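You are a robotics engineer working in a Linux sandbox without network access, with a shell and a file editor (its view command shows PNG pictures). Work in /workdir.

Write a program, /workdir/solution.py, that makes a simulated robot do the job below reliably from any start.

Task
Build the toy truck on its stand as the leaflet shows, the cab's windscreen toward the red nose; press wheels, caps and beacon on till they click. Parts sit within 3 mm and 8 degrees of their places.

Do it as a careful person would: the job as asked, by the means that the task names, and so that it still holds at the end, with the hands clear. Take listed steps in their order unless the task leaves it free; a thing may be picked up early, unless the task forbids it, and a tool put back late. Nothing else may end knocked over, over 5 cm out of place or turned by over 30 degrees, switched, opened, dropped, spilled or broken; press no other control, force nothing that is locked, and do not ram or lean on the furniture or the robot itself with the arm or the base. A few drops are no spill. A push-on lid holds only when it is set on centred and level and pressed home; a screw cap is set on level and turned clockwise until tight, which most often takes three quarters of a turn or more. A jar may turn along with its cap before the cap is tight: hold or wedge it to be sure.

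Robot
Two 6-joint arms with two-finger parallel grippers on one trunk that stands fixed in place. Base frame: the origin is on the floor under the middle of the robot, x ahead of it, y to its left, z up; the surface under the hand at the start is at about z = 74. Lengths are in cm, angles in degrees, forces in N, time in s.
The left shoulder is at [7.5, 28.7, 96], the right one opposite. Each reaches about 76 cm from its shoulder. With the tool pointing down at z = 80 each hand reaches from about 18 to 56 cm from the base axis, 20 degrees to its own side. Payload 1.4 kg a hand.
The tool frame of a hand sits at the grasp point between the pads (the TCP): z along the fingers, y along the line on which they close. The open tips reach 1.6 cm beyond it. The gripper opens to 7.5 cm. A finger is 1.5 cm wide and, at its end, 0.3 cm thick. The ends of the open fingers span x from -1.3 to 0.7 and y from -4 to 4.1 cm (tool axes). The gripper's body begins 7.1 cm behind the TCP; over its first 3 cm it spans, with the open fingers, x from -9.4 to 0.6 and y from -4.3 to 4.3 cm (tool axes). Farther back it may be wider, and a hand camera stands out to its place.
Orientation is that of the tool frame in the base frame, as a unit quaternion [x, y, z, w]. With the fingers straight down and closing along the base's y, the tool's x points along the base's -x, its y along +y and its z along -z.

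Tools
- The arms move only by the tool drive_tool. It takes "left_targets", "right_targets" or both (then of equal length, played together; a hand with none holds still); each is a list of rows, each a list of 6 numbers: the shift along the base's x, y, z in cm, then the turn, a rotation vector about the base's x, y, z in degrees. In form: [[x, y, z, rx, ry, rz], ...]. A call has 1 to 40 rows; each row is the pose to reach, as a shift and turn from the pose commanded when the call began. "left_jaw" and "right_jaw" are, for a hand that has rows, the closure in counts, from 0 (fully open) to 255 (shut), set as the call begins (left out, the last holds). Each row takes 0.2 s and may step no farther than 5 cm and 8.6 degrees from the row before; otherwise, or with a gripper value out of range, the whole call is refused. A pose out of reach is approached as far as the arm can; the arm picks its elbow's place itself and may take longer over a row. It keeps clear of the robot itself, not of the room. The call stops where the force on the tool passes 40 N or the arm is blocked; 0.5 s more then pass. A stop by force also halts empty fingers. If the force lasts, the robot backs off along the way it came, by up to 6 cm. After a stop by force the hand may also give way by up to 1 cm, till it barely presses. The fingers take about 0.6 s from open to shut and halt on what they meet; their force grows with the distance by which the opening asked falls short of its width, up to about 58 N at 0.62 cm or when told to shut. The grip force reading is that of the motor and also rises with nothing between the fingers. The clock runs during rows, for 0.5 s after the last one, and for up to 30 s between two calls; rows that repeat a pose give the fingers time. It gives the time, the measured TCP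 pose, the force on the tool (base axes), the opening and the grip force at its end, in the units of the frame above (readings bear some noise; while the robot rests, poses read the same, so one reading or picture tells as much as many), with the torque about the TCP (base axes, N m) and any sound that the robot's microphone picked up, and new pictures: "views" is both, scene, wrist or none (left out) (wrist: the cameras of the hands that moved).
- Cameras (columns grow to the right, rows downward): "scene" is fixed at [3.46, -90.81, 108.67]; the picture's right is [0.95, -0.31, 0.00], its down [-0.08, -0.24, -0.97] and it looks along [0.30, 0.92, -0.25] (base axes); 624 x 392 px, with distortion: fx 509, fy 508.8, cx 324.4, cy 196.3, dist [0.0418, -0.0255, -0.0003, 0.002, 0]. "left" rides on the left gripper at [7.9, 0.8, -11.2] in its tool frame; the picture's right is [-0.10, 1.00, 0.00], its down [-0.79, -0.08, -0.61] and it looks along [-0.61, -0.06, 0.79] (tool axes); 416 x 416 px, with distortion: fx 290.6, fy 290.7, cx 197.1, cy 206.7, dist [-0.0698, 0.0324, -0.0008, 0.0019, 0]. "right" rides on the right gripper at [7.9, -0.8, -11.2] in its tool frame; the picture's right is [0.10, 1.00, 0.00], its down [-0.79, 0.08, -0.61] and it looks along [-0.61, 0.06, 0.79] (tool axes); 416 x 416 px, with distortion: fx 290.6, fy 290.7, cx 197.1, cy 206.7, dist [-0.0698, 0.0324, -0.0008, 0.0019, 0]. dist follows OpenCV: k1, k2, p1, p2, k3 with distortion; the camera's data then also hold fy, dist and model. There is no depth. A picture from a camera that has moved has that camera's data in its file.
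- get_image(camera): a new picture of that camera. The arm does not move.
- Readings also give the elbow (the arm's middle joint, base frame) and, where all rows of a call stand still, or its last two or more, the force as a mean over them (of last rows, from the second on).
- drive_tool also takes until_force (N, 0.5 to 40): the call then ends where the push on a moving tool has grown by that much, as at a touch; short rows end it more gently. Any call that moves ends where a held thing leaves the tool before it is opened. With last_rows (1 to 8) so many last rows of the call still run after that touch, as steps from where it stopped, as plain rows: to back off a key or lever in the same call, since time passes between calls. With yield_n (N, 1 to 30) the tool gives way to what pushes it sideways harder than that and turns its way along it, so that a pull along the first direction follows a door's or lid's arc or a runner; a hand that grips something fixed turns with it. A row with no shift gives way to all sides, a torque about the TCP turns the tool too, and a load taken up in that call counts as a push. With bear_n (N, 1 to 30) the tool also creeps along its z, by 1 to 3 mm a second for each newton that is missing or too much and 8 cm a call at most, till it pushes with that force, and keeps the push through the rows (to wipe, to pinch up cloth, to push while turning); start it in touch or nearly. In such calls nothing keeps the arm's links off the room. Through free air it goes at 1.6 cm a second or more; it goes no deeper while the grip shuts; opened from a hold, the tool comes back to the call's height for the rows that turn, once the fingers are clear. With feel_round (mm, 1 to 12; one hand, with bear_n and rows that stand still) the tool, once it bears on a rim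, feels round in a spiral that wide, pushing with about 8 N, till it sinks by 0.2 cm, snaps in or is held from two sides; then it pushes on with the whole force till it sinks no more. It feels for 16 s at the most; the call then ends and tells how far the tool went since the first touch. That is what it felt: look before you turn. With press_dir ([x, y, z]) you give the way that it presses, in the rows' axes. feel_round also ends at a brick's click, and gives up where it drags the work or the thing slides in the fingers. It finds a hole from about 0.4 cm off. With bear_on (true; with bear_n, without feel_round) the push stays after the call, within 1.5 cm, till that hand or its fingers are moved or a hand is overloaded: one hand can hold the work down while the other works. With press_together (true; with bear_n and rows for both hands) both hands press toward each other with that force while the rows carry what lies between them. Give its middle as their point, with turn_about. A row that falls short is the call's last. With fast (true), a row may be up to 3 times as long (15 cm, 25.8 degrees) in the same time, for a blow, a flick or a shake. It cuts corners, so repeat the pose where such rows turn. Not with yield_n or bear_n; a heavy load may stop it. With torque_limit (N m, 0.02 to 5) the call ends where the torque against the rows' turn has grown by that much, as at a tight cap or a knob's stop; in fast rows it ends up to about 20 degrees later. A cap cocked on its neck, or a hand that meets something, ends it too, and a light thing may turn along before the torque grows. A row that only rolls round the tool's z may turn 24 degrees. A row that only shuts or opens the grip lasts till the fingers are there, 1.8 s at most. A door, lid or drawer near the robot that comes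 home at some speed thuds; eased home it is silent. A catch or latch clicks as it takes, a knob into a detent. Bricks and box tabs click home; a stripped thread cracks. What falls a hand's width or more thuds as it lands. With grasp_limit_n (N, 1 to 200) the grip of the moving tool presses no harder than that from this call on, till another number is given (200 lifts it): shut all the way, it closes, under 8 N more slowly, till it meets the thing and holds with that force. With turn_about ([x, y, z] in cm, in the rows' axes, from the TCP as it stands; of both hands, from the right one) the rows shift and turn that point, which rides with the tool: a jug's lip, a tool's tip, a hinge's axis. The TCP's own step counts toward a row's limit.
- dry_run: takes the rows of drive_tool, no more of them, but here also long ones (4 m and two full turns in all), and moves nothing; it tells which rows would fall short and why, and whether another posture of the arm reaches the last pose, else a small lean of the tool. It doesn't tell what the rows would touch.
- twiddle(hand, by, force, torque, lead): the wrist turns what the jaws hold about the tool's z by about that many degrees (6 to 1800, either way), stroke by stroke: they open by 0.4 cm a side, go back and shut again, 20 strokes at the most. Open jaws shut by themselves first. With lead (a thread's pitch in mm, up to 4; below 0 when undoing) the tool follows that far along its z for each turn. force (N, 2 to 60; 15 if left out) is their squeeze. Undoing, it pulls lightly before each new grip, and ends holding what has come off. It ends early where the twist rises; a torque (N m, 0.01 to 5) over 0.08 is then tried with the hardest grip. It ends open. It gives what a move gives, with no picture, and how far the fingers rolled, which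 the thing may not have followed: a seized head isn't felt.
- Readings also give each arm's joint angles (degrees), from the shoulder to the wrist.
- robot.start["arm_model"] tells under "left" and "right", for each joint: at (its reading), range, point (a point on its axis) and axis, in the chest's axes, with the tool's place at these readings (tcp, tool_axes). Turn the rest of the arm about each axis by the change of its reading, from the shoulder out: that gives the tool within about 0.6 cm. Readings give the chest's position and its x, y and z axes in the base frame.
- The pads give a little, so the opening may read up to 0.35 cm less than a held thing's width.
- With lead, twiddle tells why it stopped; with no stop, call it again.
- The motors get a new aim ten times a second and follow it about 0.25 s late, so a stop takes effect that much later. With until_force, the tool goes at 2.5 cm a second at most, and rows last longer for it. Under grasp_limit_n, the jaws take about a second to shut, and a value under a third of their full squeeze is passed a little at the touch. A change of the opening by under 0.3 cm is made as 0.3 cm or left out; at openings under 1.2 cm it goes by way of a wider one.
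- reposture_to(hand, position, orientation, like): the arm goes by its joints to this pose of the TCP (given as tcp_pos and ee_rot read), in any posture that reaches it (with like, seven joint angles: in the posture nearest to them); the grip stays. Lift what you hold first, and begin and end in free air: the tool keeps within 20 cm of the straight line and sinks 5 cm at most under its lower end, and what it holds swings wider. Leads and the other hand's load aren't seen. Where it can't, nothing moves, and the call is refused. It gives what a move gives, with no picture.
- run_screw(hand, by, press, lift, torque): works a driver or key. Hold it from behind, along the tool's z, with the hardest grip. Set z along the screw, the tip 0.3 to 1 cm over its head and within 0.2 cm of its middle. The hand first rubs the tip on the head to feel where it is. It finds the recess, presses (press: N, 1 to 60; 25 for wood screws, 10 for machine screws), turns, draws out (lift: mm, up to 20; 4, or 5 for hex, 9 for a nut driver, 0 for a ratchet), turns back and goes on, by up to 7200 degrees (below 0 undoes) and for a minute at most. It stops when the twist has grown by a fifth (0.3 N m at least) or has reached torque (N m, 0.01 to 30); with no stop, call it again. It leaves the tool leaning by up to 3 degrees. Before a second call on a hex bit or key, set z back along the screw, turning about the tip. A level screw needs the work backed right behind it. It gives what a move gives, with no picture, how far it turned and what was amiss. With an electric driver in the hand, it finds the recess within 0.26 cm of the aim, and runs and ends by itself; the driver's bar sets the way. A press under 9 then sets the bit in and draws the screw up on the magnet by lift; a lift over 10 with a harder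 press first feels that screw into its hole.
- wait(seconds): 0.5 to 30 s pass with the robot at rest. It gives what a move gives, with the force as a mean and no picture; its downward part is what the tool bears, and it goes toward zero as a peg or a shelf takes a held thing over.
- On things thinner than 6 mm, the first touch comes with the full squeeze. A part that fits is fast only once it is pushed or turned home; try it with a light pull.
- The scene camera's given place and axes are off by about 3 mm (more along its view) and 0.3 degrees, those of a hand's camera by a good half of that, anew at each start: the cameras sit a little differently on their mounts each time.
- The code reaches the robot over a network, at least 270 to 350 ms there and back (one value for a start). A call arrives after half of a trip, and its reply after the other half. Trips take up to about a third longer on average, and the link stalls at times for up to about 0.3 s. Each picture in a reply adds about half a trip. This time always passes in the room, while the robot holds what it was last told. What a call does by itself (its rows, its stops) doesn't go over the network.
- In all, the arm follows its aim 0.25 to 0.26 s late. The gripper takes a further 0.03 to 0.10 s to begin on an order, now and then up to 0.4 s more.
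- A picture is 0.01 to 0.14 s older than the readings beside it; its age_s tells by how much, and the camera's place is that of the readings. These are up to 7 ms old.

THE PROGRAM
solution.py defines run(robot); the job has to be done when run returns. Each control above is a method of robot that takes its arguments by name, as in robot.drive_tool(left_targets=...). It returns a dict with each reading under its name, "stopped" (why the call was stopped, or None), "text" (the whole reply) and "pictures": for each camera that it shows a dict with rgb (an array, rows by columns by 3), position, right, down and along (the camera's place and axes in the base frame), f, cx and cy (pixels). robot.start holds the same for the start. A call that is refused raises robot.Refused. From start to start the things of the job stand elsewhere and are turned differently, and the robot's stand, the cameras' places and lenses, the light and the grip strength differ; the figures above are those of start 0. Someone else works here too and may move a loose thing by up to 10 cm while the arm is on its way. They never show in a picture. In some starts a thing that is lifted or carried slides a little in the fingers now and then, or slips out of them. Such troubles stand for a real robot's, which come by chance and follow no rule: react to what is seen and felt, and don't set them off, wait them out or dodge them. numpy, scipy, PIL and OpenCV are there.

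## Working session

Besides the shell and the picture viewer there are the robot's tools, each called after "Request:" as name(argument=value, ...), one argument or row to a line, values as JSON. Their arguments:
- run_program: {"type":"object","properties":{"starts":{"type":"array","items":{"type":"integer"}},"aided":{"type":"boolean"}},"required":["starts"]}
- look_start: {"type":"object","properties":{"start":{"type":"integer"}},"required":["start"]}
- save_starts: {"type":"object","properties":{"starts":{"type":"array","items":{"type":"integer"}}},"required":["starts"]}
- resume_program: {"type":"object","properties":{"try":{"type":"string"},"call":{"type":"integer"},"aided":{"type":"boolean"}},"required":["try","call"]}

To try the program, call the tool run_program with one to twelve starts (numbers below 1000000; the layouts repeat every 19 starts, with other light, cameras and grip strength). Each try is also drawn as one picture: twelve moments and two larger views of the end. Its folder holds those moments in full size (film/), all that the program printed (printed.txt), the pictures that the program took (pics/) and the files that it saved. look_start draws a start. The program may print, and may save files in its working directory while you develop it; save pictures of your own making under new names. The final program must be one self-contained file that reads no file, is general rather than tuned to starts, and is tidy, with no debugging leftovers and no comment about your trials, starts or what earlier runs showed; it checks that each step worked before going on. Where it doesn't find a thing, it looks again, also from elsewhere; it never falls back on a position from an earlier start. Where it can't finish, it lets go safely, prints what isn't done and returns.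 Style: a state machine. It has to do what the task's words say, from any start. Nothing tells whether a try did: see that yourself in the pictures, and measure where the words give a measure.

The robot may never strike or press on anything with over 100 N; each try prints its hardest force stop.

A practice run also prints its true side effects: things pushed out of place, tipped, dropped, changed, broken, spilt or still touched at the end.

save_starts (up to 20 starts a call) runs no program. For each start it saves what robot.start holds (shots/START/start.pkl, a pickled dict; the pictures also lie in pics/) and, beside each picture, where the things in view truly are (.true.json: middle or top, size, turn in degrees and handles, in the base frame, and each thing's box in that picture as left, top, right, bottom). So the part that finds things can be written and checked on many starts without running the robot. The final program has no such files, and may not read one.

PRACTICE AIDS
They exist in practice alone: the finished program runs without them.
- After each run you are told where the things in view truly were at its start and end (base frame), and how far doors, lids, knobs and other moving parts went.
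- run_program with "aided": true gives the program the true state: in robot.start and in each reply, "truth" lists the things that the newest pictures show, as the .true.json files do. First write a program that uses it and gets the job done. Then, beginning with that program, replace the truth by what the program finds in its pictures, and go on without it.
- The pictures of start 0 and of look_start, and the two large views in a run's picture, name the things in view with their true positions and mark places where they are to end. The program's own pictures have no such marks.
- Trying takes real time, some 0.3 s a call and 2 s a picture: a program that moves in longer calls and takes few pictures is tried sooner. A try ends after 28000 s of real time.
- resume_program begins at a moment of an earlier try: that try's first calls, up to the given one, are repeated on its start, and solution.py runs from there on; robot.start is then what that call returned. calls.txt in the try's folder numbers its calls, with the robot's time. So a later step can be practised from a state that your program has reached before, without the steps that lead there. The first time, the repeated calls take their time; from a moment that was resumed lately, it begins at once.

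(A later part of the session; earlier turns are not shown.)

```bash
cd /workdir && sed -n 66,100p src/j_plan.py; cat rec.py e2.py te.py nn.sh p.sh tab.py show.py
```

```text
def lookalikes(kind, frame, spins=24):
    """The poses in which a part takes up the same room; the first has a round part's y axis level."""
    if not kind.spun:
        return [frame @ pose(rotation=turn(EZ, angle * DEG)) for angle in range(0, 360, kind.period)]
    level = np.arctan2(frame[2, 1], frame[2, 0])
    flips = [np.eye(3), turn(EY, np.pi)] if kind.period == 180 else [np.eye(3)]
    return [frame @ pose(rotation=turn(EZ, level + 2 * np.pi * k / spins) @ flip) for flip in flips for k in range(spins)]


class Stand:
    """What each grasp costs one hand at each of some places of a part.

    A place has poses that are alike, and offsets along which the hand comes and goes. The costs
    are first guessed from the relief and put right, when one is wanted, by an exact check.
    """

    def __init__(self, room, relief, kind, places, gape, usable):
        self.room, self.grasps, self.gape = room, grasps_of(kind), gape
        self.offsets = [offsets for _, offsets in places]
        self.frames = np.array([frame for frames, _ in places for frame in frames])
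        self.bounds = np.cumsum([0] + [len(frames) for frames, _ in places])
        self.costs = np.full((len(self.frames), len(self.grasps.frames)), np.inf, np.float32)
        self.checked = set()
        downward = self.frames[:, 2, :3] @ self.grasps.frames[:, :3, 2].T < -0.45
        for width in np.unique(self.grasps.widths):
            rows, columns = np.nonzero(downward & (self.grasps.widths == width) & usable)
            tools = self.frames[rows] @ self.grasps.frames[columns]
            extremes, cover = hand_points(room.side, self.opening(width))
            keep = self.clearance(relief, tools, extremes) > 0.1
            rows, columns, tools = rows[keep], columns[keep], tools[keep]
            free = joint_room(room.scene.belief.joints_for(room.hand, tools))
            keep = free > 3 * DEG
            rows, columns, tools, free = rows[keep], columns[keep], tools[keep], free[keep]
import pickle, time, traceback, os, sys, types, re
np.set_printoptions(precision=2,suppress=True,linewidth=220)
cv2.setNumThreads(1)
START=int(re.findall(r'start(\d+)',os.getcwd())[0]) if 'start' in os.getcwd() else -1
class Rec:
    def __init__(s,robot):
        s.robot=robot; s.start=robot.start; s.Refused=robot.Refused; s.log=[]; s.t0=time.time(); s.inside=0; s.n=0; s.keep('start',{},robot.start)
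    def keep(s,n,kw,r):
        r=dict(r); r['pictures']={k:dict(p,rgb=cv2.imencode('.png',p['rgb'],[cv2.IMWRITE_PNG_COMPRESSION,1])[1]) for k,p in r.get('pictures',{}).items() if k!='scene'}
        s.last=r
        with open('log.pkl','ab') as f: pickle.dump((n,kw,r),f)
    def __getattr__(s,name):
        if name.startswith('__'): raise AttributeError(name)
        def call(**kw):
            if s.n>=s.limit or os.path.exists('/workdir/STOP'): raise RuntimeError('dev limit')
            t=time.time(); r=getattr(s.robot,name)(**kw); s.inside+=time.time()-t; s.n+=1; s.keep(name,kw,r)
            note('  #%d %s stop=%s'%(s.n,name,r.get('stopped'))) if r.get('stopped') else None
            return r
        return call
KINDS={k.name:k for k in [CHASSIS,STAND,MAT,LEAFLET]+LOOSE_KINDS}
class Pk(pickle.Pickler):
    def persistent_id(s,o):
        if isinstance(o,Kind): return ('kind',o.name)
        if isinstance(o,Shape):
            for k in KINDS.values():
                if k.shape is o: return ('shape',k.name)
        if isinstance(o,Rec): return ('robot',0)
        if isinstance(o,(View,Patch,Edges)): return ('none',0)
        if isinstance(o,type) and globals().get(o.__name__) is o and o.__module__==Job.__module__: return ('class',o.__name__)
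        if isinstance(o,dict) and 'pictures' in o: return ('dict',{k:v for k,v in o.items() if k!='pictures'})
class Up(pickle.Unpickler):
    def persistent_load(s,p):
        return {'kind':lambda:KINDS[p[1]],'shape':lambda:KINDS[p[1]].shape,'robot':lambda:s.robot,'none':lambda:None,'class':lambda:globals()[p[1]],'dict':lambda:p[1]}[p[0]]()
def note(*a):
    with open('notes.txt','a') as f: print(*a,file=f)
def checkpoint(job,robot,state):
    os.makedirs('ck',exist_ok=True)
    for l in job.scene.lenses.values(): l.__dict__.setdefault('x',0)
    maps={h:(l.__dict__.pop('maps'),l.__dict__.pop('inside')) for h,l in job.scene.lenses.items()}
    with open('ck/%d.pkl'%robot.n,'wb') as f: Pk(f).dump((job,state))
    for h,l in job.scene.lenses.items(): l.maps,l.inside=maps[h]
    if not os.path.exists('ck/maps.pkl'): pickle.dump(maps,open('ck/maps.pkl','wb'))
def restore(folder,n,robot):
    u=Up(open('%s/ck/%d.pkl'%(folder,n),'rb')); u.robot=robot; job,state=u.load(); maps=pickle.load(open(folder+'/ck/maps.pkl','rb'))
    for h,l in job.scene.lenses.items(): l.maps,l.inside=maps[h]
    if robot: robot.n=n; open('first.txt','w').write(str(n))
    return job,state
def brief(v): return ' '.join('%s:%.0f,%.0f/%d/%.0f%s'%(str(k)[:3],100*x.quality,100*x.match,x.support,x.surprise,'' if x.taken else '!') for k,x in v.fits.items() if x.expected>8 and k.kind not in (MAT,LEAFLET))
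ROBOT=[None]
_observe=Scene.observe
def _obs(self,hand,picture,*a):
    v=_observe(self,hand,picture,*a); n=ROBOT[0].n; note("  #%d %s %s%s"%(n,hand[0],"" if v.anchored else "NOGRID ",brief(v)))
    with open('seen.pkl','ab') as f: pickle.dump((n,hand,v.camera,self.lenses[hand].casts[-15:],self.frame(hand),self.openings[hand],[(t.kind.name,self.frame(t),t in v.fits and v.fits[t].taken) for t in self.things]),f)
    return v
Scene.observe=_obs
def extra(r): return ' | '.join(l for l in r['text'].split('\n') if not re.match(r'(left|right|chest|clock|head|stops so|taken)',l) or 'out of reach' in l)[:200]
NAMES={'drive motor':'motor','bottle cap wheel':'wheel','spacer':'spacer','post cap':'cap','truck cab':'cab','battery pack':'battery','truck deck':'deck','beacon':'beacon'}
def true_err(job,t):
    tr=ROBOT[0].last.get('truth') or []; tr=tr.get('things',[]) if isinstance(tr,dict) else tr
    c=apply(job.scene.frame(t),t.shape.middle); d=[np.array(x['centre'])-c for x in tr if NAMES.get(x['name'])==t.kind.name]
    return min(d,key=np.linalg.norm) if d else None
def offs(job):
    seat=job.seat; F=job.scene.frame(job.thing); S=seat.pose()@job.spin; B=job.scene.frame(seat.base.thing)[:3,:3]
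    tw=twist_between(S,F); r=job.hand.reading; h=job.hand.name
    ang=angle_between(F[:3,2],S[:3,2])/DEG if job.thing.kind.spun else B.T@tw[3:]/DEG
    return '#%d off %s ang %s F %s w %.2f %s'%(ROBOT[0].n,B.T@tw[:3],np.round(ang,1),(B.T@np.array(r[h+'_ft_force'])).round(0),r[h+'_grip_width'],extra(r))
STATES='survey choose search study plan pick put_down bring insert release check squeeze press recover finish'.split()
def wrap(name):
    f=getattr(Job,name)
    def g(self):
        if name not in ('choose','plan','release'): checkpoint(self,ROBOT[0],name)
        note('%s @%d %s %s'%(name,ROBOT[0].n,self.thing,self.hand))
        if name=='release': note('  I in',offs(self))
        try: r=f(self)
        except Setback as e: note('  SETBACK @%d %s: %s'%(ROBOT[0].n,name,e)); raise
        if name=='plan' and self.move and r==self.pick:
            m=self.move; note('  move',self.thing,m.hand,'w',m.width,'cost %.1f'%m.cost,'z',(m.source@m.grasp)[:3,2],(m.target@m.grasp)[:3,2],'from',m.source[:3,3].round(1),'to',m.target[:3,3].round(1),'seat' if m.seat else 'rest')
        if name=='survey' and getattr(ROBOT[0],'survey_only',0): report(self); return None
        if name=='check': note('  I sits',self.thing,offs(self))
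        return r
    g.__name__=name; setattr(Job,name,g)
def after(cls,name,fn):
    f=getattr(cls,name)
    def g(self,*a,**k):
        r=f(self,*a,**k); fn(self,r,*a); return r
    setattr(cls,name,g)
JOB=[None]
def report(job):
    checkpoint(job,ROBOT[0],'choose')
    print('count',' '.join('%s%d'%(k.name[:3],len(job.scene.of_kind(k))) for k in LOOSE_KINDS if len(job.scene.of_kind(k))!=k.count),'leaflet',bool(job.scene.leaflet))
after(Job,'line_up',lambda s,r,o:note('  I mouth',s.thing,offs(s)))
after(Hand,'advance',lambda s,r,*a:note('  I   adv',offs(JOB[0])) if s.load and JOB[0].seat and JOB[0].spin is not None else None)
after(Hand,'push',lambda s,r,*a:note('  I push #%d'%ROBOT[0].n,r,a[2],s.tool[:3,3]-a[0][:3,3],extra(s.reading)))
after(Hand,'jaws',lambda s,r,*a:note('  I jaws #%d'%ROBOT[0].n,s.opening,extra(s.reading)) if a[0]==0 else None)
after(Scene,'relocate',lambda s,r,v,t,d:r and note('  relocate #%d'%ROBOT[0].n,t,brief(v)))
def start_job(robot,resume=None,limit=1500,prepare=None,survey_only=0):
    r=Rec(robot); r.survey_only=survey_only; ROBOT[0]=r; r.limit=limit
    for s in STATES: wrap(s)
    try:
        if resume: job,state=restore('/workdir/runs/'+resume[0],resume[1],r); state=resume[2] if len(resume)>2 else state
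        else: job,state=Job(r),'find_chassis'
        JOB[0]=job
        if prepare: prepare(job)
        job.run(getattr(job,state))
    except Exception: print(traceback.format_exc()[-400:]); note(traceback.format_exc())
    print('calls',r.n,'real %.0f cpu %.0f'%(time.time()-r.t0,time.process_time()))
def run(robot): start_job(robot,limit=900)
# te.py run kind from to [step]: estimate minus truth of the part nearest the hand, less the gauge offset, in tool axes too
from ck import *
import sys
def truths(r):
    tr=r.get('truth') or []; tr=tr.get('things',[]) if isinstance(tr,dict) else tr
    return [(NAMES[t['name']],np.array(t['centre']),t) for t in tr if t['name'] in NAMES]
def errs(run,kind,ns):
    d='runs/'+run; log=records(d+'/log.pkl'); seen=records(d+'/seen.pkl'); first=int(open(d+'/first.txt').read()) if os.path.exists(d+'/first.txt') else 0
    for n,h,cam,_,tool,op,th in seen:
        if n not in ns: continue
        T=truths(log[n-first][2]); mat=[f for k,f,_ in th if k=='mat'][0]
        if not T: continue
        TT=truth(int(run.split('start')[1])); dk=[c for k,c,_ in TT if k=='deck'][0]; g=apply(mat,(0,-14,0))-dk; g[2]=0
        es=[apply(f,KINDS[k].shape.middle)-c for k,f,tk in th for kk,c,_ in T if kk==k and k in('wheel','motor') and abs(c[2]-78.2)<.15 and np.linalg.norm(apply(f,KINDS[k].shape.middle)-c-g)<.7]
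        if len(es)>3: g=np.mean(es,axis=0)*[1,1,0]
        f=min((f for k,f,_ in th if k==kind),key=lambda f:np.linalg.norm(f[:3,3]-tool[:3,3])); p=apply(f,KINDS[kind].shape.middle)
        c=min((c for k,c,_ in T if k==kind),key=lambda c:np.linalg.norm(c-p),default=None)
        if c is None or np.linalg.norm(p-c-g)>3: continue
        G=inverse(tool)@f
        yield n,p-c-g,tool[:3,:3].T@(p-c-g),G,op,c
if __name__=='__main__':
    a=sys.argv
    for n,e,et,G,op,c in errs(a[1],a[2],range(int(a[3]),int(a[4]),int(a[5]) if len(a)>5 else 1)): print(n,'err',e,'tool',et,'grip',G[:3,3],'ax',G[:3,2],'w',op,'z',c[2])
#!/bin/bash
# nn.sh run from to [width]
awk -v a=$2 -v b=$3 '{ if (match($0,/[#@][0-9]+/)) n=substr($0,RSTART+1,RLENGTH-1)+0; if (n>=a && n<=b) print }' runs/$1/notes.txt | grep -vE '^(choose|release|plan|recover|bring|insert|check|pick) @' | grep -vE "${5:-^  #[0-9]+ [lr] }" | sed -E 's/ +/ /g; s/\[ /[/g; s/ \]/]/g' | cut -c1-${4:-170}
#!/bin/bash
cd /workdir; { echo "from ed import *"; cat; } > /tmp/p.py; PYTHONPATH=.:$PYTHONPATH python3 /tmp/p.py 2>&1 | tail -3 | cut -c1-300
import sys,re,glob
import numpy as np
def nums(s): return [float(x) for x in re.findall(r'-?\d+\.?\d*',s)]
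kinds=sys.argv[1].split(',')
for d in sorted(sum([glob.glob('runs/'+p+'*') for p in sys.argv[2:]],[])):
    cur=None; rows=[]
    for l in open(d+'/notes.txt'):
        if l.startswith('  move'):
            w=l.split(); v=re.findall(r'\[(.*?)\]',l); cur=dict(k=w[1],h=w[2][0],w=w[4],z=nums(v[1]),z0=nums(v[0]),to=nums(v[3]),seat='seat' in l,p=[],ev=[],n=None,last=None); rows.append(cur)
        elif cur is None: continue
        elif l.startswith('pick') : cur['n']=int(nums(l)[0])
        elif l.startswith('  I mouth'): cur['p'].append([nums(re.findall(r'\[(.*?)\]',l)[0]),None])
        elif l.startswith('  I   adv') and cur['p'] and cur['p'][-1][1] is None: cur['p'][-1][1]=nums(re.findall(r'\[(.*?)\]',l)[0])
        elif 'SETBACK' in l: cur['ev'].append(' '.join(l.split()[1:3])+' '+' '.join(l.split()[-3:]))
        elif 'snap' in l: cur['ev'].append('snap')
        elif l.startswith('  I sits'): cur['ev'].append('sits%.2f/%s'%(nums(re.findall(r'\[(.*?)\]',l)[0])[2],re.sub(r'\s+',',',l.split('ang')[1].split('F')[0].strip()) if cur['k'] in('wheel','spacer','cap','beacon') else ''))
    for r in rows:
        if (r['k'] in kinds or kinds==['all']) and (r['seat'] or r['ev']):
            f=lambda v:'%.2f,%.2f'%tuple(v[:2]); p=r['p']
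            print(d[5:8]+'_'+d.split('start')[1],'@%s'%r['n'],r['k'][:3],r['h'],r['w'],'z%.1f,%.1f'%tuple(r['z'][:2]),'to%.0f,%.0f'%tuple(r['to'][:2]) if r['seat'] else 'rest','pecks',len(p),' '.join('%s>%s|%.2f'%(f(a),f(b),b[2]) for a,b in (p[:1]+p[1:][-1:]) if b),'; '.join(r['ev'][:4]))
# usage: show.py run cols scale crop n1 n2 ... [run2 n..]   (n = call number; suffix l/r picks the hand; prefix + draws the estimate)
from replay import *
a=sys.argv; cols=int(a[2]); scale=float(a[3]); crop=None if a[4]=='-' else [int(x) for x in a[4].split(',')]
KINDS={k.name:k for k in [CHASSIS,STAND,MAT,LEAFLET]+LOOSE_KINDS}
ims=[]
for x in [a[1]]+a[5:]:
    if 'start' in x:
        d='runs/'+x; log=records(d+'/log.pkl'); seen=records(d+'/seen.pkl') if os.path.exists(d+'/seen.pkl') else []
        first=int(open(d+'/first.txt').read()) if os.path.exists(d+'/first.txt') else 0; continue
    over=x[0]=='+'; x=x.lstrip('+'); h={'l':'left','r':'right'}.get(x[-1]); n=int(x.rstrip('lr'))
    while not log[n-first][2]['pictures']: n+=1
    pics=log[n-first][2]['pictures']; h=h or list(pics)[0]; p=dict(pics[h]); p['rgb']=cv2.imdecode(p['rgb'],1)
    s=[s for s in seen if s[0]==n and s[1]==h]; L=Lens(p)
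    if s: L.casts=list(s[-1][3])
    v=View(L,p,s[-1][2] if s else np.eye(4))
    items=[(KINDS[k].shape,f) for k,f,_ in s[-1][6] if k not in('mat','leaflet')] if over and s else []
    ims.append(draw(v,items,scale,crop,others=[(finger_shape(round(s[-1][5],1)),s[-1][4])] if items else (),text='%s #%d %s'%(d[-7:],n,h)))
sheet(ims,'v/a.png',cols,1)
```

```bash
cd /workdir && cat src/d_vision.py
```

```text
# ---------------------------------------------------------------- vision

MAT_TINT = np.array([-0.42, -0.17, np.log(110)])
MARGIN = 10


def chroma(rgb):
    """Log ratios of red and blue to green."""
    logs = np.log(rgb + 4)
    return logs[..., 0] - logs[..., 1], logs[..., 2] - logs[..., 1]


def colour_shares(rgb):
    """For balanced colours, how far each pixel belongs to each of COLOURS (0 to 1)."""
    a, b = chroma(rgb)
    light = rgb.mean(axis=-1)
    lit = ramp(rgb.max(axis=-1), 22, 40)
    neutral = ramp(np.hypot(a - 0.01, b), 0.2, 0.1)
    shares = {
        'any': np.ones_like(a),
        'mat': ramp(a, -0.12, -0.26) * ramp(b, -0.42, -0.32) * ramp(b, 0.12, 0.0),
        'wood': ramp(a, -0.16, -0.02) * ramp(a, 0.42, 0.3) * ramp(b, -0.14, -0.22) * ramp(b, -0.7, -0.55) * lit,
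        'red': ramp(a, 0.3, 0.5) * ramp(b + 0.15 * a, -0.36, -0.2) * lit,
        'orange': ramp(a, 0.24, 0.38) * ramp(b + 0.15 * a, -0.2, -0.36) * lit,
        'yellow': ramp(b, -0.45, -0.65) * ramp(a, -0.2, -0.05) * ramp(a, 0.42, 0.3) * lit,
        'blue': ramp(b, 0.1, 0.28) * ramp(a, -0.03, -0.16),
        'green': ramp(b, -0.27, -0.4) * ramp(a, -0.25, -0.42) * lit,
        'white': neutral * ramp(light, 45, 80),
        'bright': neutral * ramp(light, 90, 115),
        'grey': ramp(np.hypot(a + 0.05, b), 0.26, 0.14) * ramp(light, 25, 45),
        'black': ramp(np.hypot(a, b), 0.34, 0.18) * ramp(light, 100, 75),
    }
    return np.stack([shares[name] for name in COLOURS], axis=-1).astype(np.float32)


class Lens:
    """Takes distortion, colour cast and exposure out of one camera's pictures, going by the green mat."""

    def __init__(self, picture):
        height, width = picture['rgb'].shape[:2]
        self.f = picture['f']
        self.centre = np.array([picture['cx'], picture['cy']]) + MARGIN
        given = np.array([[self.f, 0, picture['cx']], [0, picture.get('fy', self.f), picture['cy']], [0, 0, 1]])
        ideal = np.array([[self.f, 0, self.centre[0]], [0, self.f, self.centre[1]], [0, 0, 1]])
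        self.size = (width + 2 * MARGIN, height + 2 * MARGIN)
        self.maps = cv2.initUndistortRectifyMap(given, np.array(picture.get('dist', np.zeros(5)), float), None,
                                                ideal, self.size, cv2.CV_32FC1)
        self.inside = ((self.maps[0] > 3) & (self.maps[0] < width - 4)
                       & (self.maps[1] > 3) & (self.maps[1] < height - 4))
        self.casts = []

    def develop(self, picture):
        rgb = cv2.remap(picture['rgb'].astype(np.float32), *self.maps, cv2.INTER_CUBIC,
                        borderMode=cv2.BORDER_REPLICATE).clip(0, 255)
        coarse = cv2.resize(rgb, None, fx=0.25, fy=0.25, interpolation=cv2.INTER_AREA)
        a, b = chroma(coarse)
        on_mat = (a < -0.22) & (coarse[..., 1] > 50) & (np.abs(b + 0.17) < 0.22)
        if on_mat.mean() > 0.04:
            self.casts.append([np.median(a[on_mat]), np.median(b[on_mat]), np.log(np.percentile(coarse[on_mat, 1], 80))])
        red, blue, light = np.median(self.casts[-15:], axis=0) - MAT_TINT if self.casts else np.zeros(3)
        return rgb * np.exp(-light - np.array([red, 0, blue])).astype(np.float32)


class View:
    """A picture and the pose of its camera."""

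    def __init__(self, lens, picture, camera):
        self.lens, self.camera = lens, camera
        self.rgb = lens.develop(picture)
        self.smooth = cv2.GaussianBlur(self.rgb, (0, 0), 0.6)
        self.shares = colour_shares(self.smooth)
        light = np.log(self.rgb.clip(0).sum(axis=2) + 10)
        self.ridges = cv2.GaussianBlur(light, (0, 0), 0.7) - cv2.GaussianBlur(light, (0, 0), 1.6)
        self.bare = cv2.erode(colour_shares(cv2.blur(self.rgb, (5, 5)))[..., COLOURS.index('mat')], np.ones((5, 5)))

    def share(self, colour):
        return self.shares[..., COLOURS.index(colour)]

    def project(self, points):
        local = apply(inverse(self.camera), points)
        return self.lens.centre + self.lens.f * local[..., :2] / np.maximum(local[..., 2:], 0.5)

    def rays(self, pixels):
        flat = (np.asarray(pixels, float) - self.lens.centre) / self.lens.f
        return unit(np.concatenate([flat, np.ones_like(flat[..., :1])], axis=-1)) @ self.camera[:3, :3].T

    def on_level(self, pixels, height):
        rays, eye = self.rays(pixels), self.camera[:3, 3]
        return eye + rays * (height - eye[2]) / np.minimum(rays[..., 2:], -1e-3)

    def sees(self, points, others=()):
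        """Which points lie in the picture with nothing known in front of them."""
        pixels = np.round(self.project(points)).astype(int)
        seen = ((pixels >= 0) & (pixels < self.lens.size)).all(axis=1)
        seen &= (points - self.camera[:3, 3]) @ self.camera[:3, 2] > 1
        seen[seen] = self.lens.inside[pixels[seen, 1], pixels[seen, 0]]
        eye = self.camera[:3, 3]
        rays = unit(points - eye)
        for shape, frame in others:
            to_middle = apply(frame, shape.middle) - eye
            near = seen & (to_middle @ to_middle - (rays @ to_middle) ** 2 < (shape.radius + 0.2) ** 2)
            if near.any():
                back = inverse(frame)
                seen[near] = ~shape.hides(apply(back, eye), apply(back, points[near]), grow=0.05, short=0.2)
        return seen


def sample(image, pixels):
    return cv2.remap(image, pixels[..., 0].astype(np.float32), pixels[..., 1].astype(np.float32),
                     cv2.INTER_LINEAR, borderMode=cv2.BORDER_REPLICATE)


class Edges:
    """The edge points of a shape that a view should show, and what it shows across each of them."""

    STEP = 0.5

    def __init__(self, view, shape, frame, reach, others=()):
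        self.view = view
        eye = apply(inverse(frame), view.camera[:3, 3])
        sight = eye - shape.points
        left, right = (sight * shape.left).sum(axis=1) > 0, (sight * shape.right).sum(axis=1) > 0
        index = np.flatnonzero((left != right) | (left & shape.sharp))
        index = index[view.sees(apply(frame, shape.points[index]), others)]
        if len(index):
            index = index[~shape.hides(eye, shape.points[index], grow=-0.01)]
        self.points, self.weights = shape.points[index], shape.weights[index]
        if not len(index):
            return
        self.pixels = view.project(apply(frame, self.points))
        along = view.project(apply(frame, self.points + 0.01 * shape.tangents[index])) - self.pixels
        along = unit(along)
        rightward = np.c_[-along[:, 1], along[:, 0]]
        left, right = left[index], right[index]
        self.normals = np.where(left[:, None], rightward, -rightward)
        inner = np.where(left, shape.colours[index, 0], shape.colours[index, 1])
        outer = np.where(left & right, shape.colours[index, 1], -1)
        beside = view.rays(self.pixels + 1.5 * self.normals) @ frame[:3, :3]
        before_own = outer < 0
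        before_own[before_own] = shape.hides(eye, eye + 200 * beside[before_own])
        outer[before_own] = 0
        self.telling = np.where((outer < 0) & (inner > 0) | shape.telling[index], 1.0, 0.1) * self.weights
        self.telling[inner == COLOURS.index('black')] *= 0.35
        self.along, self.inner, self.outer = along, inner, outer
        if reach:
            self.scan(reach)

    def best_shifts(self, radius, count=1):
        """The shifts (px) of all points together at which the colours beside them suit best."""
        chosen = np.flatnonzero((self.inner > 0) & (self.telling > 0.5 * self.weights))
        chosen = chosen[::max(1, len(chosen) // 250)]
        if not len(chosen):
            return np.zeros((1, 2))
        steps = np.arange(-int(radius / 2), int(radius / 2) + 1) * 2
        shifts = np.stack(np.meshgrid(steps, steps), axis=-1).reshape(-1, 2)
        shares = []
        for side in (-2.5, 2.5):
            pixels = np.round(self.pixels[chosen] + side * self.normals[chosen]).astype(int) + shifts[:, None]
            pixels = pixels.clip(0, np.array(self.view.lens.size) - 1)
            shares.append(self.view.shares[pixels[..., 1], pixels[..., 0], self.inner[chosen]])
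        scores = (shares[0] * (1 - shares[1])) @ self.weights[chosen] * (1 - 0.1 * (shifts ** 2).sum(axis=1) / radius ** 2)
        best = []
        for _ in range(count):
            best.append(shifts[scores.argmax()])
            scores[np.linalg.norm(shifts - best[-1], axis=1) < 7] = -1
        return np.array(best)

    def scan(self, reach):
        """Finds the colour steps across each point and rates how well they suit its faces."""
        along, inner, outer = self.along, self.inner, self.outer
        pad = 5
        steps = np.arange(-int(reach / self.STEP) - pad, int(reach / self.STEP) + pad + 1) * self.STEP
        line = self.pixels[:, None] + steps[None, :, None] * self.normals[:, None]
        rgb = sum(sample(self.view.rgb, line + k * along[:, None]) for k in (-1, 0, 1)) / 3
        change = rgb[:, 4:] + rgb[:, 3:-1] - rgb[:, 1:-3] - rgb[:, :-4]
        level = cv2.blur(rgb.mean(axis=2), (13, 1))[:, 2:-2] + 25
        grey = change.mean(axis=2)
        strength = np.sqrt(0.5 * grey ** 2 + 1.5 * ((change - grey[..., None]) ** 2).sum(axis=2))
        before, here, after = (strength[:, pad - 2 + k:strength.shape[1] - pad + 2 + k] for k in (-1, 0, 1))
        bend = np.minimum(before - 2 * here + after, -1e-6)
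        self.offsets = steps[pad:-pad] + self.STEP * np.clip(0.5 * (before - after) / bend, -0.5, 0.5)
        contrast = here / level[:, pad - 2:level.shape[1] - pad + 2]
        column, row = np.moveaxis(np.round(line).astype(int).clip(0, np.array(self.view.lens.size) - 1), -1, 0)
        own, other = (self.view.shares[row, column, colour[:, None]] for colour in (inner, np.maximum(outer, 0)))
        middle = rgb.shape[1] // 2
        self.telling = self.telling * (0.15 + 0.85 * ramp(rgb[:, middle - 5:middle + 6].max(axis=(1, 2)), 35, 75))
        count = here.shape[1]
        within = np.maximum(own[:, :count], own[:, 2:count + 2])
        beyond = np.where((outer < 0)[:, None], 1 - 0.85 * np.minimum(own[:, -count:], own[:, -count - 2:-2]),
                          np.maximum(other[:, -count:], other[:, -count - 2:-2]))
        beyond = np.where(((inner == 0) & (outer < 0))[:, None], 1, beyond)
        self.steps = ((here >= before) & (here > after)) * ramp(contrast, 0.05, 0.3)
        self.ratings = self.steps * (0.15 + 0.85 * within * beyond)

    def found(self, frame):
        """Per point: how clear a step, of whatever colours, lies within a pixel of it."""
        moved = ((self.view.project(apply(frame, self.points)) - self.pixels) * self.normals).sum(axis=1)
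        return (np.minimum(2 * self.steps, 1) * ramp(np.abs(self.offsets - moved[:, None]), 1.1, 0.6)).max(axis=1)

    def match(self, frame, width):
        """Per point: how far the best step lies from it (px), its rating, and the gain of a twist."""
        world = apply(frame, self.points)
        moved = ((self.view.project(world) - self.pixels) * self.normals).sum(axis=1)
        gaps = self.offsets - moved[:, None]
        ratings = self.ratings / (1 + (gaps / width) ** 2) ** 2
        best = np.arange(len(gaps)), ratings.argmax(axis=1)
        local = apply(inverse(self.view.camera), world)
        depth = local[:, 2:]
        slope = np.c_[self.normals, -(self.normals * local[:, :2]).sum(axis=1, keepdims=True) / depth]
        slope = (self.view.lens.f * slope / depth) @ self.view.camera[:3, :3].T
        return gaps[best], ratings[best], np.c_[slope, np.cross(world - frame[:3, 3], slope)]


class Lines(Edges):
    """The stretches of the mat's grid that a view should show, and the bright ridges across each of them."""

    def __init__(self, view, grid, frame, reach, others=()):
        self.view = view
        ends = view.project(apply(frame, grid.spots[:, [0, -1]]))
        normals = unit((ends[:, 1] - ends[:, 0])[:, ::-1] * [-1, 1])
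        beside = view.project(apply(frame, grid.points + np.cross(EZ, grid.tangents))) - ends.mean(axis=1)
        telling = ramp(np.abs((beside * normals).sum(axis=1)), 5, 11) * ramp(np.linalg.norm(ends[:, 1] - ends[:, 0], axis=1), 4, 20)
        index = np.flatnonzero((telling > 0.15) & view.sees(apply(frame, grid.points)))
        index = index[view.sees(apply(frame, grid.spots[index, ::8].reshape(-1, 3)), others).reshape(-1, 3).all(axis=1)]
        if len(index):
            index = index[sample(view.bare, view.project(apply(frame, grid.spots[index]))).min(axis=1) > 0.5]
        self.points, self.spots, self.lengthwise = grid.points[index], grid.spots[index], grid.tangents[index, 0] > 0
        self.trace, self.normals, self.telling = view.project(apply(frame, self.spots)), normals[index], telling[index]
        self.pixels, self.weights = self.trace[:, 8], 6 * self.telling
        if reach and len(index):
            self.scan(reach)

    def ridges(self, pixels):
        """The mean ridge along each stretch, for pixels by stretch, spot and step."""
        return sample(self.view.ridges, pixels.reshape(len(pixels), -1, 2)).reshape(pixels.shape[:3]).mean(axis=1)

    def nearest_shift(self, frame):
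        """The shift of the grid in its plane, by half a square at most, that lays it on the ridges."""
        shift, steps = np.zeros(3), np.linspace(-1, 1, 51)
        for across, chosen in ((EX, ~self.lengthwise), (EY, self.lengthwise)):
            if chosen.any():
                spots = apply(frame, self.spots[chosen][:, :, None] + steps[:, None] * across)
                profile = self.telling[chosen] @ self.ridges(self.view.project(spots)).clip(0, 0.03) ** 2
                shift += across * steps[cv2.GaussianBlur(profile[None], (0, 1), 2.5).argmax()]
        return shift

    def contrast(self):
        """How far the ridges on the lines stand out from the grain beside them, for the fainter way of lines."""
        profiles = self.ridges(self.trace[:, :, None] + np.array([0, -6, -4, 4, 6])[:, None] * self.normals[:, None, None])
        ways = [way for way in (self.lengthwise, ~self.lengthwise) if way.sum() > 3]
        ridge = min((np.average(profiles[way, 0].clip(-0.03, 0.03), weights=self.telling[way]) for way in ways), default=0)
        return ridge / (1.5 * np.median(np.abs(profiles[:, 1:])))

    def scan(self, reach):
        steps = np.arange(-int(reach / self.STEP) - 1, int(reach / self.STEP) + 2) * self.STEP
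        profiles = self.ridges(self.trace[:, :, None] + steps[:, None] * self.normals[:, None, None])
        before, here, after = profiles[:, :-2], profiles[:, 1:-1], profiles[:, 2:]
        bend = np.minimum(before - 2 * here + after, -1e-9)
        self.offsets = steps[1:-1] + self.STEP * np.clip(0.5 * (before - after) / bend, -0.5, 0.5)
        self.steps = self.ratings = ((here >= before) & (here > after)) * ramp(here, 0.004, 0.016) * ramp(here, 0.16, 0.1)


def scanner(shape):
    return Lines if shape is GRID else Edges


class Fit:
    """The pose of a shape that best suits the edges in some views and a prior guess.

    quality is the share of the expected edge that was found with its colours, and support its amount;
    match is the share that was found with any colours.
    """

    NOISE = 1.0

    def __init__(self, shape, guess, covariance, views, others=(), widths=(6, 3, 1.5, 0.8), start=None):
        self.frame = guess if start is None else start
        prior = np.linalg.inv(covariance)
        self.information = np.zeros((6, 6))
        self.quality = self.match = self.support = self.expected = 0.0
        for width in widths:
            scans = [scanner(shape)(view, shape, self.frame, 2 * width + 1.5, others) for view in views]
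            scans = [scan for scan in scans if len(scan.points)]
            if not scans:
                break
            for _ in range(4):
                gaps, ratings, gains = (np.concatenate(part) for part in
                                        zip(*(scan.match(self.frame, width) for scan in scans)))
                shares = np.concatenate([scan.weights for scan in scans])
                weights = shares * ratings / (self.NOISE ** 2 + 0.25 * width ** 2)
                self.information = gains.T @ (gains * weights[:, None])
                pull = gains.T @ (weights * gaps) + prior @ twist_between(self.frame, guess)
                self.frame = twisted(self.frame, np.linalg.solve(self.information + prior, pull))
            telling = np.concatenate([scan.telling for scan in scans])
            self.support, self.expected = (telling * ratings).sum(), telling.sum()
            self.quality = self.support / self.expected
            self.match = telling @ np.concatenate([scan.found(self.frame) for scan in scans]) / self.expected
        self.covariance = np.linalg.inv(self.information + prior)
        change = twist_between(guess, self.frame)
        self.pull = prior @ change
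        self.surprise = change @ self.pull



def silhouette(view, shape, frame, mask, value, corner=(0, 0), rim=0):
    """Paints a shape's outline into a mask whose first pixel lies at the given corner."""
    for solid in shape.solids:
        corners = apply(frame, solid.corners)
        depths = (corners - view.camera[:3, 3]) @ view.camera[:3, 2] - 2
        front, back = corners[depths > 0], corners[depths <= 0]
        if len(front):
            shares = depths[depths > 0, None] / (depths[depths > 0, None] - depths[depths <= 0])
            cuts = front[:, None] + shares[..., None] * (back - front[:, None])
            pixels = view.project(np.r_[front, cuts.reshape(-1, 3)]) - corner
            hull = cv2.convexHull(np.round(4 * pixels).astype(np.int32))
            cv2.fillConvexPoly(mask, hull, value, shift=2)
            if rim:
                cv2.polylines(mask, [hull], True, value, rim, shift=2)


class Patch:
    """The part of a picture round a pixel that has the colours of one kind of part."""

    def __init__(self, view, kind, pixel, others):
        self.view, self.shape = view, kind.shape
        radius = 1.7 * kind.shape.radius * view.lens.f / np.linalg.norm(view.on_level(pixel, MAT_LEVEL + 1) - view.camera[:3, 3])
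        pixel = np.clip(pixel, 0, np.array(view.lens.size) - 1)
        self.corner = np.maximum(np.round(pixel - radius - 4), 0).astype(int)
        window = tuple(slice(low, int(middle + radius + 5)) for low, middle in zip(self.corner[::-1], pixel[::-1]))
        colours = {solid.colours[0] for solid in kind.shape.solids} - {'any'}
        self.clear = view.lens.inside[window].astype(np.uint8)
        for shape, frame in others:
            if shape.radius < 20:
                silhouette(view, shape, frame, self.clear, 0, self.corner)
        self.own = np.max([view.share(colour)[window] for colour in colours], axis=0) * self.clear
        key = ((view.share(kind.colour)[window] > 0.5) * self.clear).astype(np.uint8)
        count, labels, stats, middles = cv2.connectedComponentsWithStats(key)
        apart = np.linalg.norm(middles[1:] + self.corner - pixel, axis=1) - np.sqrt(stats[1:, cv2.CC_STAT_AREA])
        self.key = labels == (1 + apart.argmin() if count > 1 else -1)

    def overlap(self, frame):
        """How well the shape at this pose covers the patch, and the patch fills it (0 to 1)."""
        mask = np.zeros(self.clear.shape, np.uint8)
        silhouette(self.view, self.shape, frame, mask, 1, self.corner)
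        mask = (mask & self.clear) > 0
        return self.own[mask].sum() / (mask.sum() + (self.key & ~mask).sum() + 1)

    def filling(self, frame):
        """The share of what shows of the shape at this pose that has its colours."""
        mask = np.zeros(self.clear.shape, np.uint8)
        silhouette(self.view, self.shape, frame, mask, 1, self.corner)
        mask = (mask & self.clear) > 0
        return (self.own[mask].sum() + 20) / (mask.sum() + 20)
```

```bash
cd /workdir && export OMP_NUM_THREADS=1 OPENBLAS_NUM_THREADS=1; python3 tab.py cap 017 | cut -c1-230; grep -n "move cap" runs/017_start3/notes.txt | head -3; grep -n "move cap" runs/017_start8/notes.txt | head -3
```

```text
017_0 @541 cap r 1.3 z0.0,0.0 to45,-12 pecks 0  @552 insert: reach that far
017_0 @558 cap r 1.3 z0.0,-0.0 to45,-12 pecks 1 -0.05,-0.01>-0.13,0.08|0.42 sits0.15/1.4; snap; sits-0.02/0.9
017_0 @586 cap r 1.3 z0.0,-0.0 to41,-12 pecks 1 -0.01,-0.06>-0.00,0.02|0.17 @606 check: in its place
017_0 @609 cap r 1.3 z-0.1,0.2 to41,-12 pecks 0  @623 insert: with its place
017_0 @629 cap r 1.3 z-0.1,0.1 to41,-12 pecks 0  @643 insert: with its place
017_0 @649 cap r 1.3 z-0.0,-0.1 to41,-12 pecks 0  @663 insert: with its place
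017_0 @669 cap r 1.3 z0.0,-0.1 to41,-12 pecks 1 0.06,-0.05>-0.03,-0.08|1.33 @691 insert: with its place
017_0 @697 cap r 1.3 z0.0,-0.1 to41,-12 pecks 0  @711 insert: with its place
017_0 @717 cap r 1.3 z0.1,-0.1 to41,-12 pecks 0  @731 insert: with its place
017_0 @738 cap r 1.3 z0.1,0.1 to41,-12 pecks 1 0.08,0.03>0.06,0.04|1.40 @755 insert: was held up; @767 study: be seen clearly
017_2 @467 cap r 1.3 z0.0,-0.0 to40,-17 pecks 1 -0.03,-0.00>-0.01,-0.01|0.24 sits0.14/0.6; snap; sits-0.04/0.4
017_2 @491 cap r 1.3 z0.0,-0.0 to36,-17 pecks 1 0.02,-0.03>-0.01,0.01|0.27 @507 check: in its place; @510 study: be seen clearly
017_2 @512 cap r 1.3 z0.0,-0.0 to40,0 pecks 1 0.03,0.01>-0.01,-0.04|0.35 @529 check: in its place
017_2 @530 cap r 1.3 z-0.1,0.1 to36,0 pecks 1 0.01,-0.05>-0.02,0.01|0.23 @549 check: in its place
017_2 @616 cap r 1.3 z-0.1,0.1 to36,-0 pecks 0  @630 insert: with its place
017_2 @636 cap r 1.3 z-0.1,0.1 to36,-17 pecks 0  @650 insert: with its place
017_2 @656 cap r 1.3 z0.0,0.0 to36,0 pecks 3 -0.02,0.00>-0.03,0.02|1.31 -0.04,-0.06>-0.06,-0.07|1.33 @681 insert: with its place
017_2 @687 cap r 1.3 z0.1,-0.1 to36,-17 pecks 6 0.01,0.03>0.01,0.02|1.20 -0.15,0.07>-0.14,0.09|0.81 @732 insert: not go in
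017_2 @738 cap r 1.3 z-0.1,0.1 to40,0 pecks 0  @745 insert: reach that far
017_2 @751 cap r 1.3 z0.0,-0.0 to36,-0 pecks 0  @765 insert: with its place
017_2 @772 cap r 1.3 z0.1,0.0 to39,0 pecks 2 0.05,-0.07>-0.10,-0.33|0.70 0.05,-0.00>-0.02,0.06|0.23 sits0.18/1.0; snap; sits-0.01/0.3
017_3 @435 cap r 1.3 z0.0,-0.0 to40,-6 pecks 1 -0.01,-0.01>-0.02,0.00|0.09 sits0.15/1.3; snap; sits-0.03/0.3
017_3 @457 cap r 1.3 z0.0,0.0 to36,-6 pecks 1 0.05,0.03>-0.02,0.04|0.21 @475 check: in its place
017_3 @476 cap r 1.3 z0.0,0.0 to36,-6 pecks 0  @490 insert: with its place
017_3 @496 cap r 1.3 z0.0,0.0 to36,-6 pecks 0  @510 insert: with its place; @513 put_down: on its way
017_3 @515 cap r 1.3 z-0.1,0.1 to36,10 pecks 1 -0.02,-0.02>-0.13,-0.06|0.18 sits0.15/0.6; snap; @538 check: in its place
017_3 @553 cap l 1.3 z0.3,0.5 to36,10 pecks 0  @568 insert: with its place
017_3 @575 cap l 1.3 z-0.2,-0.6 to36,10 pecks 0  @590 insert: with its place
017_3 @598 cap r 1.3 z-0.1,0.6 to36,-6 pecks 0  @612 insert: with its place
017_3 @618 cap l 1.3 z-0.4,-0.5 to36,10 pecks 0  @633 insert: with its place
017_3 @641 cap l 1.3 z0.5,0.4 to36,10 pecks 0  @656 insert: with its place
017_3 @664 cap l 1.3 z-0.3,-0.5 to40,10 pecks 2 -0.04,0.03>0.12,0.20|0.82 0.04,0.02>0.00,0.04|0.35 sits0.17/0.4; snap; sits-0.01/0.2
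017_6 @585 cap r 1.3 z-0.1,0.6 to51,-2 pecks 6 0.04,0.05>-0.26,-0.05|0.54 -0.12,-0.01>-0.28,0.04|0.41 @634 check: in its place; @636 study: be seen clearly; @637 plan: take the cap
017_6 @639 cap r 1.3 z-0.1,0.6 to51,-2 pecks 0  @641 study: be seen clearly
017_6 @643 cap r 1.3 z0.0,0.3 to51,-2 pecks 4 -0.02,-0.03>-0.15,-0.00|1.03 -0.04,0.12>-0.18,0.16|1.03 @687 insert: with its place
017_6 @693 cap r 1.3 z0.1,-0.0 to51,-2 pecks 0  @708 insert: with its place
017_6 @715 cap r 1.3 z-0.0,0.2 to51,-2 pecks 0  @729 insert: with its place
017_6 @735 cap r 1.3 z-0.0,0.5 to51,-2 pecks 0  @749 insert: with its place; @755 plan: take the cap; @757 plan: take the cap; @759 plan: take the cap
017_8 @499 cap r 1.3 z0.0,-0.0 to50,-11 pecks 1 0.01,-0.05>0.04,0.07|0.32 @515 check: in its place; @520 study: be seen clearly
017_8 @521 cap r 1.3 z0.0,-0.0 to50,-11 pecks 5 0.05,0.01>0.05,0.03|1.07 0.03,0.06>0.04,0.06|1.05 @567 insert: with its place
017_8 @573 cap r 1.3 z0.0,-0.1 to46,-11 pecks 1 -0.01,-0.02>-0.07,0.04|0.34 @592 check: in its place
017_8 @593 cap r 1.3 z-0.0,0.1 to46,-11 pecks 2 0.06,0.01>0.07,0.03|1.29 0.05,0.01>-0.02,0.00|1.27 @618 insert: with its place
017_8 @624 cap r 1.3 z-0.0,0.1 to46,-11 pecks 2 0.00,-0.00>-0.00,-0.01|1.28 0.00,0.02>-0.00,0.02|1.28 @648 insert: with its place
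017_8 @655 cap r 1.3 z0.0,0.0 to50,-11 pecks 2 0.02,0.04>0.02,0.01|1.27 0.01,0.01>0.01,0.02|1.26 @680 insert: with its place
017_8 @687 cap r 1.3 z0.1,0.0 to46,-12 pecks 3 0.06,0.07>0.08,0.08|1.30 0.07,-0.06>0.07,-0.05|1.03 @724 insert: with its place
017_8 @730 cap r 1.3 z0.2,0.0 to46,-11 pecks 0  @744 insert: with its place
017_8 @750 cap r 1.3 z-0.1,-0.0 to46,-11 pecks 3 -0.01,0.09>0.01,0.07|1.24 -0.01,-0.04>-0.00,-0.05|1.22 @780 insert: with its place
017_8 @786 cap r 1.3 z-0.1,0.1 to49,-12 pecks 0  @800 insert: with its place
017_8 @806 cap r 1.3 z0.1,0.1 to50,-12 pecks 6 -0.04,0.03>-0.06,0.03|1.10 -0.01,0.04>-0.02,0.05|1.09 @850 insert: not go in
671:  move cap right w 1.3 cost 1.1 z [ 0.02  0.01 -1.  ] [ 0. -0. -1.] from [ 36.  -13.6  75.7] to [39.9 -6.5 80.7] seat
706:  move cap right w 1.3 cost 1.1 z [ 0.02  0.01 -1.  ] [ 0.  0. -1.] from [ 26.  -23.3  75.7] to [36.1 -6.5 80.7] seat
738:  move cap right w 1.3 cost 1.2 z [ 0.02 -0.01 -1.  ] [ 0.  0. -1.] from [ 43.9 -31.1  75.7] to [36.1 -6.5 80.7] seat
761:  move cap right w 1.3 cost 1.1 z [ 0.    0.01 -1.  ] [ 0. -0. -1.] from [ 30.6 -14.7  75.7] to [ 49.9 -11.3  80.7] seat
803:  move cap right w 1.3 cost 1.2 z [-0.01 -0.02 -1.  ] [ 0. -0. -1.] from [ 36.3 -22.9  75.7] to [ 49.9 -11.3  80.7] seat
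872:  move cap right w 1.3 cost 1.5 z [-0.07  0.03 -1.  ] [ 0.02 -0.08 -1.  ] from [ 36.  -23.2  75.6] to [ 45.9 -11.4  80.7] seat
```

```bash
cd /workdir && cat src/h_room.py | sed -n 1,182p
```

```text
# ---------------------------------------------------------------- keeping clear

OPEN = 7.5
CRUISE = MAT_LEVEL + 5.5
HIGH_JOINTS = np.array([0, 0, 95, 75, 90, 0]) * DEG
REST_JOINTS = np.array([-35, -5, 98, 77, 90, 0]) * DEG
DECK_RESTS = Shape([box(-7, 7, -2, 2, -1.4, -0.45, 'any')], step=0.5)


def arm_balls(side, joints):
    """Balls (x, y, z, radius) that cover an arm from its shoulder to its fingertips."""
    points, _, tool = arm_chain(side, joints)
    knee = points[2] + (points[3] - points[2]) * 0.2
    stretches = [(points[1], points[2], 5.0, 6), (knee, points[3], 5.0, 6), (points[3], points[4], 4.0, 3)]
    balls = [np.c_[np.linspace(a, b, count), np.full(count, radius)] for a, b, radius, count in stretches]
    hand = np.array([[-4.4, 0, -13, 3.5], [-4.4, 0, -8, 5], [-6.5, 3.5, -6.5, 3.3], [-6.5, -3.5, -6.5, 3.3],
                     [-1.5, 3.5, -6, 3.3], [-1.5, -3.5, -6, 3.3], [-1.2, 2, -1.5, 3], [-1.2, -2, -1.5, 3],
                     [3, 0, -13, 2], [8.5, 0, -12.3, 2.8]])
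    return np.concatenate(balls + [np.c_[apply(tool, hand[:, :3]), hand[:, 3]]])


def ball_gap(some, others):
    return (np.linalg.norm(some[:, None, :3] - others[:, :3], axis=2) - some[:, 3:] - others[:, 3]).min()


class Room:
    """What one hand must keep clear of, as things now lie; alone, with the other arm taken to be at rest."""

    FAR = 1.5

    def __init__(self, scene, hand, without=(), alone=False):
        self.scene, self.hand, self.side = scene, hand, SIDES[hand]
        self.items = [(PLATFORM, np.eye(4))]
        self.walls = list(self.items)
        for thing in scene.things:
            if thing not in without and scene.holder(thing) != hand:
                self.items.append((thing.shape, scene.frame(thing)))
        if scene.mat:
            self.items.append((DECK_RESTS, scene.frame(scene.mat) @ ON_RESTS))
        if scene.leaflet:
            self.walls.append((LEAFLET.shape, scene.frame(scene.leaflet)))
        elif scene.chassis:
            self.walls += [(LEAFLET.shape, scene.frame(scene.chassis) @ pose((x, 13, -3))) for x in (-8, 8)]
            self.items += self.walls[1:]
        self.backs = [inverse(frame) for _, frame in self.items]
        self.middles = np.array([apply(frame, shape.middle) for shape, frame in self.items])
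        self.radii = np.array([shape.radius for shape, _ in self.items])
        self.cloud = np.concatenate([apply(frame, shape.cloud) for shape, frame in self.items])
        other = 'left' if hand == 'right' else 'right'
        self.other_arm = arm_balls(-self.side, REST_JOINTS if alone else scene.belief.joints[other])
        self.apart = min(5.5, ball_gap(arm_balls(self.side, scene.belief.joints[hand]), self.other_arm) - 0.3)

    def gap(self, shape, frame, floor=True):
        """The distance, up to FAR, between a shape at this pose and all things, the table among them."""
        points = apply(frame, shape.cloud)
        gap = min(self.FAR, points[:, 2].min() - TABLE_LEVEL) if floor else self.FAR
        near = np.linalg.norm(self.middles - apply(frame, shape.middle), axis=1) < self.radii + shape.radius + gap
        for index in np.flatnonzero(near):
            other = self.items[index][0]
            local = other.near(apply(self.backs[index], points), gap)
            if len(local):
                gap = min(gap, other.distance(local).min())
            if gap < 0:
                return gap
        local = shape.near(apply(inverse(frame), self.cloud), gap)
        return min(gap, shape.distance(local).min()) if len(local) else gap

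    def arm_fits(self, joints, spare=1.5):
        """Whether the arm's links are clear of the table, the leaflet, the robot and the other arm."""
        balls = arm_balls(self.side, joints)
        links = balls[6:15]
        if (links[:, 2] - links[:, 3]).min() < MAT_LEVEL + 3:
            return False
        if any((shape.distance(apply(inverse(frame), links[:, :3])) < links[:, 3]).any() for shape, frame in self.walls):
            return False
        mount = [[*(SHOULDER * [1, self.side, 1] + up * EZ), 6.5] for up in (-8, -4, 0, 3)]
        return (ball_gap(balls, self.other_arm) > self.apart + spare
                and ball_gap(balls[15:], np.r_[mount, balls[:5]]) > 0.25 + spare / 2)

    def in_view(self, tool, point):
        """Whether neither the robot nor the leaflet stands between the hand's camera and a point."""
        eye = apply(tool, self.scene.mounts[self.hand][:3, 3])
        return not any(shape.hides(apply(inverse(frame), eye), apply(inverse(frame), [point]), 0.7, 3)[0]
                       for shape, frame in self.walls)

    def hand_gap(self, tool, opening, load=None):
        """The least distance of the hand, and of a load (shape, pose in the tool), from all things."""
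        gap = self.gap(hand_shape(self.side, round(opening, 1)), tool)
        return min(gap, self.gap(load[0], tool @ load[1])) if load and gap > 0 else gap

    def lowest(self, tool, opening, load):
        points = apply(tool, hand_shape(self.side, round(opening, 1)).corners)
        return min(points[:, 2].min(), apply(tool @ load[1], load[0].corners)[:, 2].min() if load else np.inf)

    def route(self, start, end, opening, load=None, margin=1.0):
        """Joint readings that lead from start to end clear of everything, or None.

        Far from both ends the way runs higher than any part that may lie unseen on the mat.
        """
        belief = self.scene.belief
        ends = belief.tool_at(self.hand, np.array([start, end]))
        slack = np.array([min(self.hand_gap(tool, opening, load), margin) - 0.2 for tool in ends])
        lows = np.array([self.lowest(tool, opening, load) for tool in ends])

        def clear(a, b):
            path = between(self.side, a, b, 1.5, 5 * DEG)
            tools = belief.tool_at(self.hand, path)
            for index in np.argsort(np.arange(len(path)) % 4):
                away = tools[index, :3, 3] - ends[:, :3, 3]
                needed = min(margin, *(slack + 0.15 * (np.linalg.norm(away, axis=1) - 3.5).clip(0)))
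                height = min(CRUISE - 1, *(lows - 0.7 + 0.6 * np.linalg.norm(away[:, :2], axis=1)))
                if (self.lowest(tools[index], opening, load) < height or not self.arm_fits(path[index], 0)
                        or self.hand_gap(tools[index], opening, load) < needed):
                    return False
            return True

        def raised(joints, level):
            """A stop straight above these joint readings, with the hand's lowest point at a level."""
            tool = belief.tool_at(self.hand, joints)
            height = level - self.lowest(tool, opening, load)
            stop = belief.joints_near(self.hand, shifted(tool, height * EZ))
            return stop if height > 0.1 and joint_room(stop) > 0 else joints

        def arch(low, high, via=None):
            """Stops over both ends, and between them so that the way does not sag."""
            levels = np.maximum(lows, CRUISE) + [low, high]
            first, last = raised(start, levels[0]), raised(end, levels[1])
            shares = (0.25, 0.5, 0.75) if np.linalg.norm(last - first) > 30 * DEG else ()
            middle = [raised(first + share * (last - first), np.interp(share, [0, 1], levels)) for share in shares]
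            return [first, *(middle if via is None else [via]), last]

        def detours():
            yield []
            for low, high in ((0, 0), (3, 0), (0, 3), (3, 3), (7, 3), (3, 7), (7, 7), (12, 12)):
                yield arch(low, high)
            for height in (3, 8, 14):
                yield arch(height, height, HIGH_JOINTS)
            chance = np.random.default_rng(0)
            for _ in range(25):
                via = (start + end) / 2 + chance.normal(size=6) * [0.4, 0.3, 0.4, 0.4, 0.4, 0.6] - [0, 0.3, 0, 0, 0, 0]
                if joint_room(via) > 0:
                    yield arch(4, 4, via)

        for detour in detours():
            legs = [(a, b) for a, b in zip([start] + detour, detour + [end]) if a is not b]
            if all(clear(a, b) for a, b in legs):
                return np.concatenate([between(self.side, a, b, 4.0, 7.5 * DEG) for a, b in legs])
        return None


class Relief:
    """The height of everything in a room over a grid on the floor."""

    CELL, CORNER, SIZE = 0.2, np.array([0.0, -75.0]), np.array([475, 750])

    def __init__(self, room):
        self.heights = np.full(self.SIZE, TABLE_LEVEL, np.float32)
        for shape, frame in room.items:
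            for solid in shape.solids:
                corners = apply(frame, solid.corners)
                low, high = self.cells(corners.min(axis=0) - 0.3), self.cells(corners.max(axis=0) + 0.3) + 1
                window = slice(low[0], high[0]), slice(low[1], high[1])
                x, y = self.CORNER[:, None, None] + self.CELL * np.mgrid[window]
                self.heights[window] = np.maximum(self.heights[window], solid.top(frame, x, y, 0.05))

    def cells(self, points):
        return np.clip((points[..., :2] - self.CORNER) / self.CELL + 0.5, 0, self.SIZE - 1).astype(int)

    def above(self, points):
        """How high each point is over what lies under it."""
        cells = self.cells(points)
        return points[..., 2] - self.heights[cells[..., 0], cells[..., 1]]


def between(side, start, end, shift, angle):
    """Even steps of the joints from start to end, in none of which the tool goes farther than this."""
    tools = arm_chain(side, np.linspace(start, end, 9))[2]
    shifts = np.linalg.norm(np.diff(tools[:, :3, 3], axis=0), axis=1)
    angles = np.arccos(np.clip(((tools[1:, :3, :3] * tools[:-1, :3, :3]).sum(axis=(1, 2)) - 1) / 2, -1, 1))
    count = int(np.ceil(8 * max(shifts.max() / shift, angles.max() / angle, 1e-6)))
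    return np.linspace(start, end, count + 1)[1:]
```

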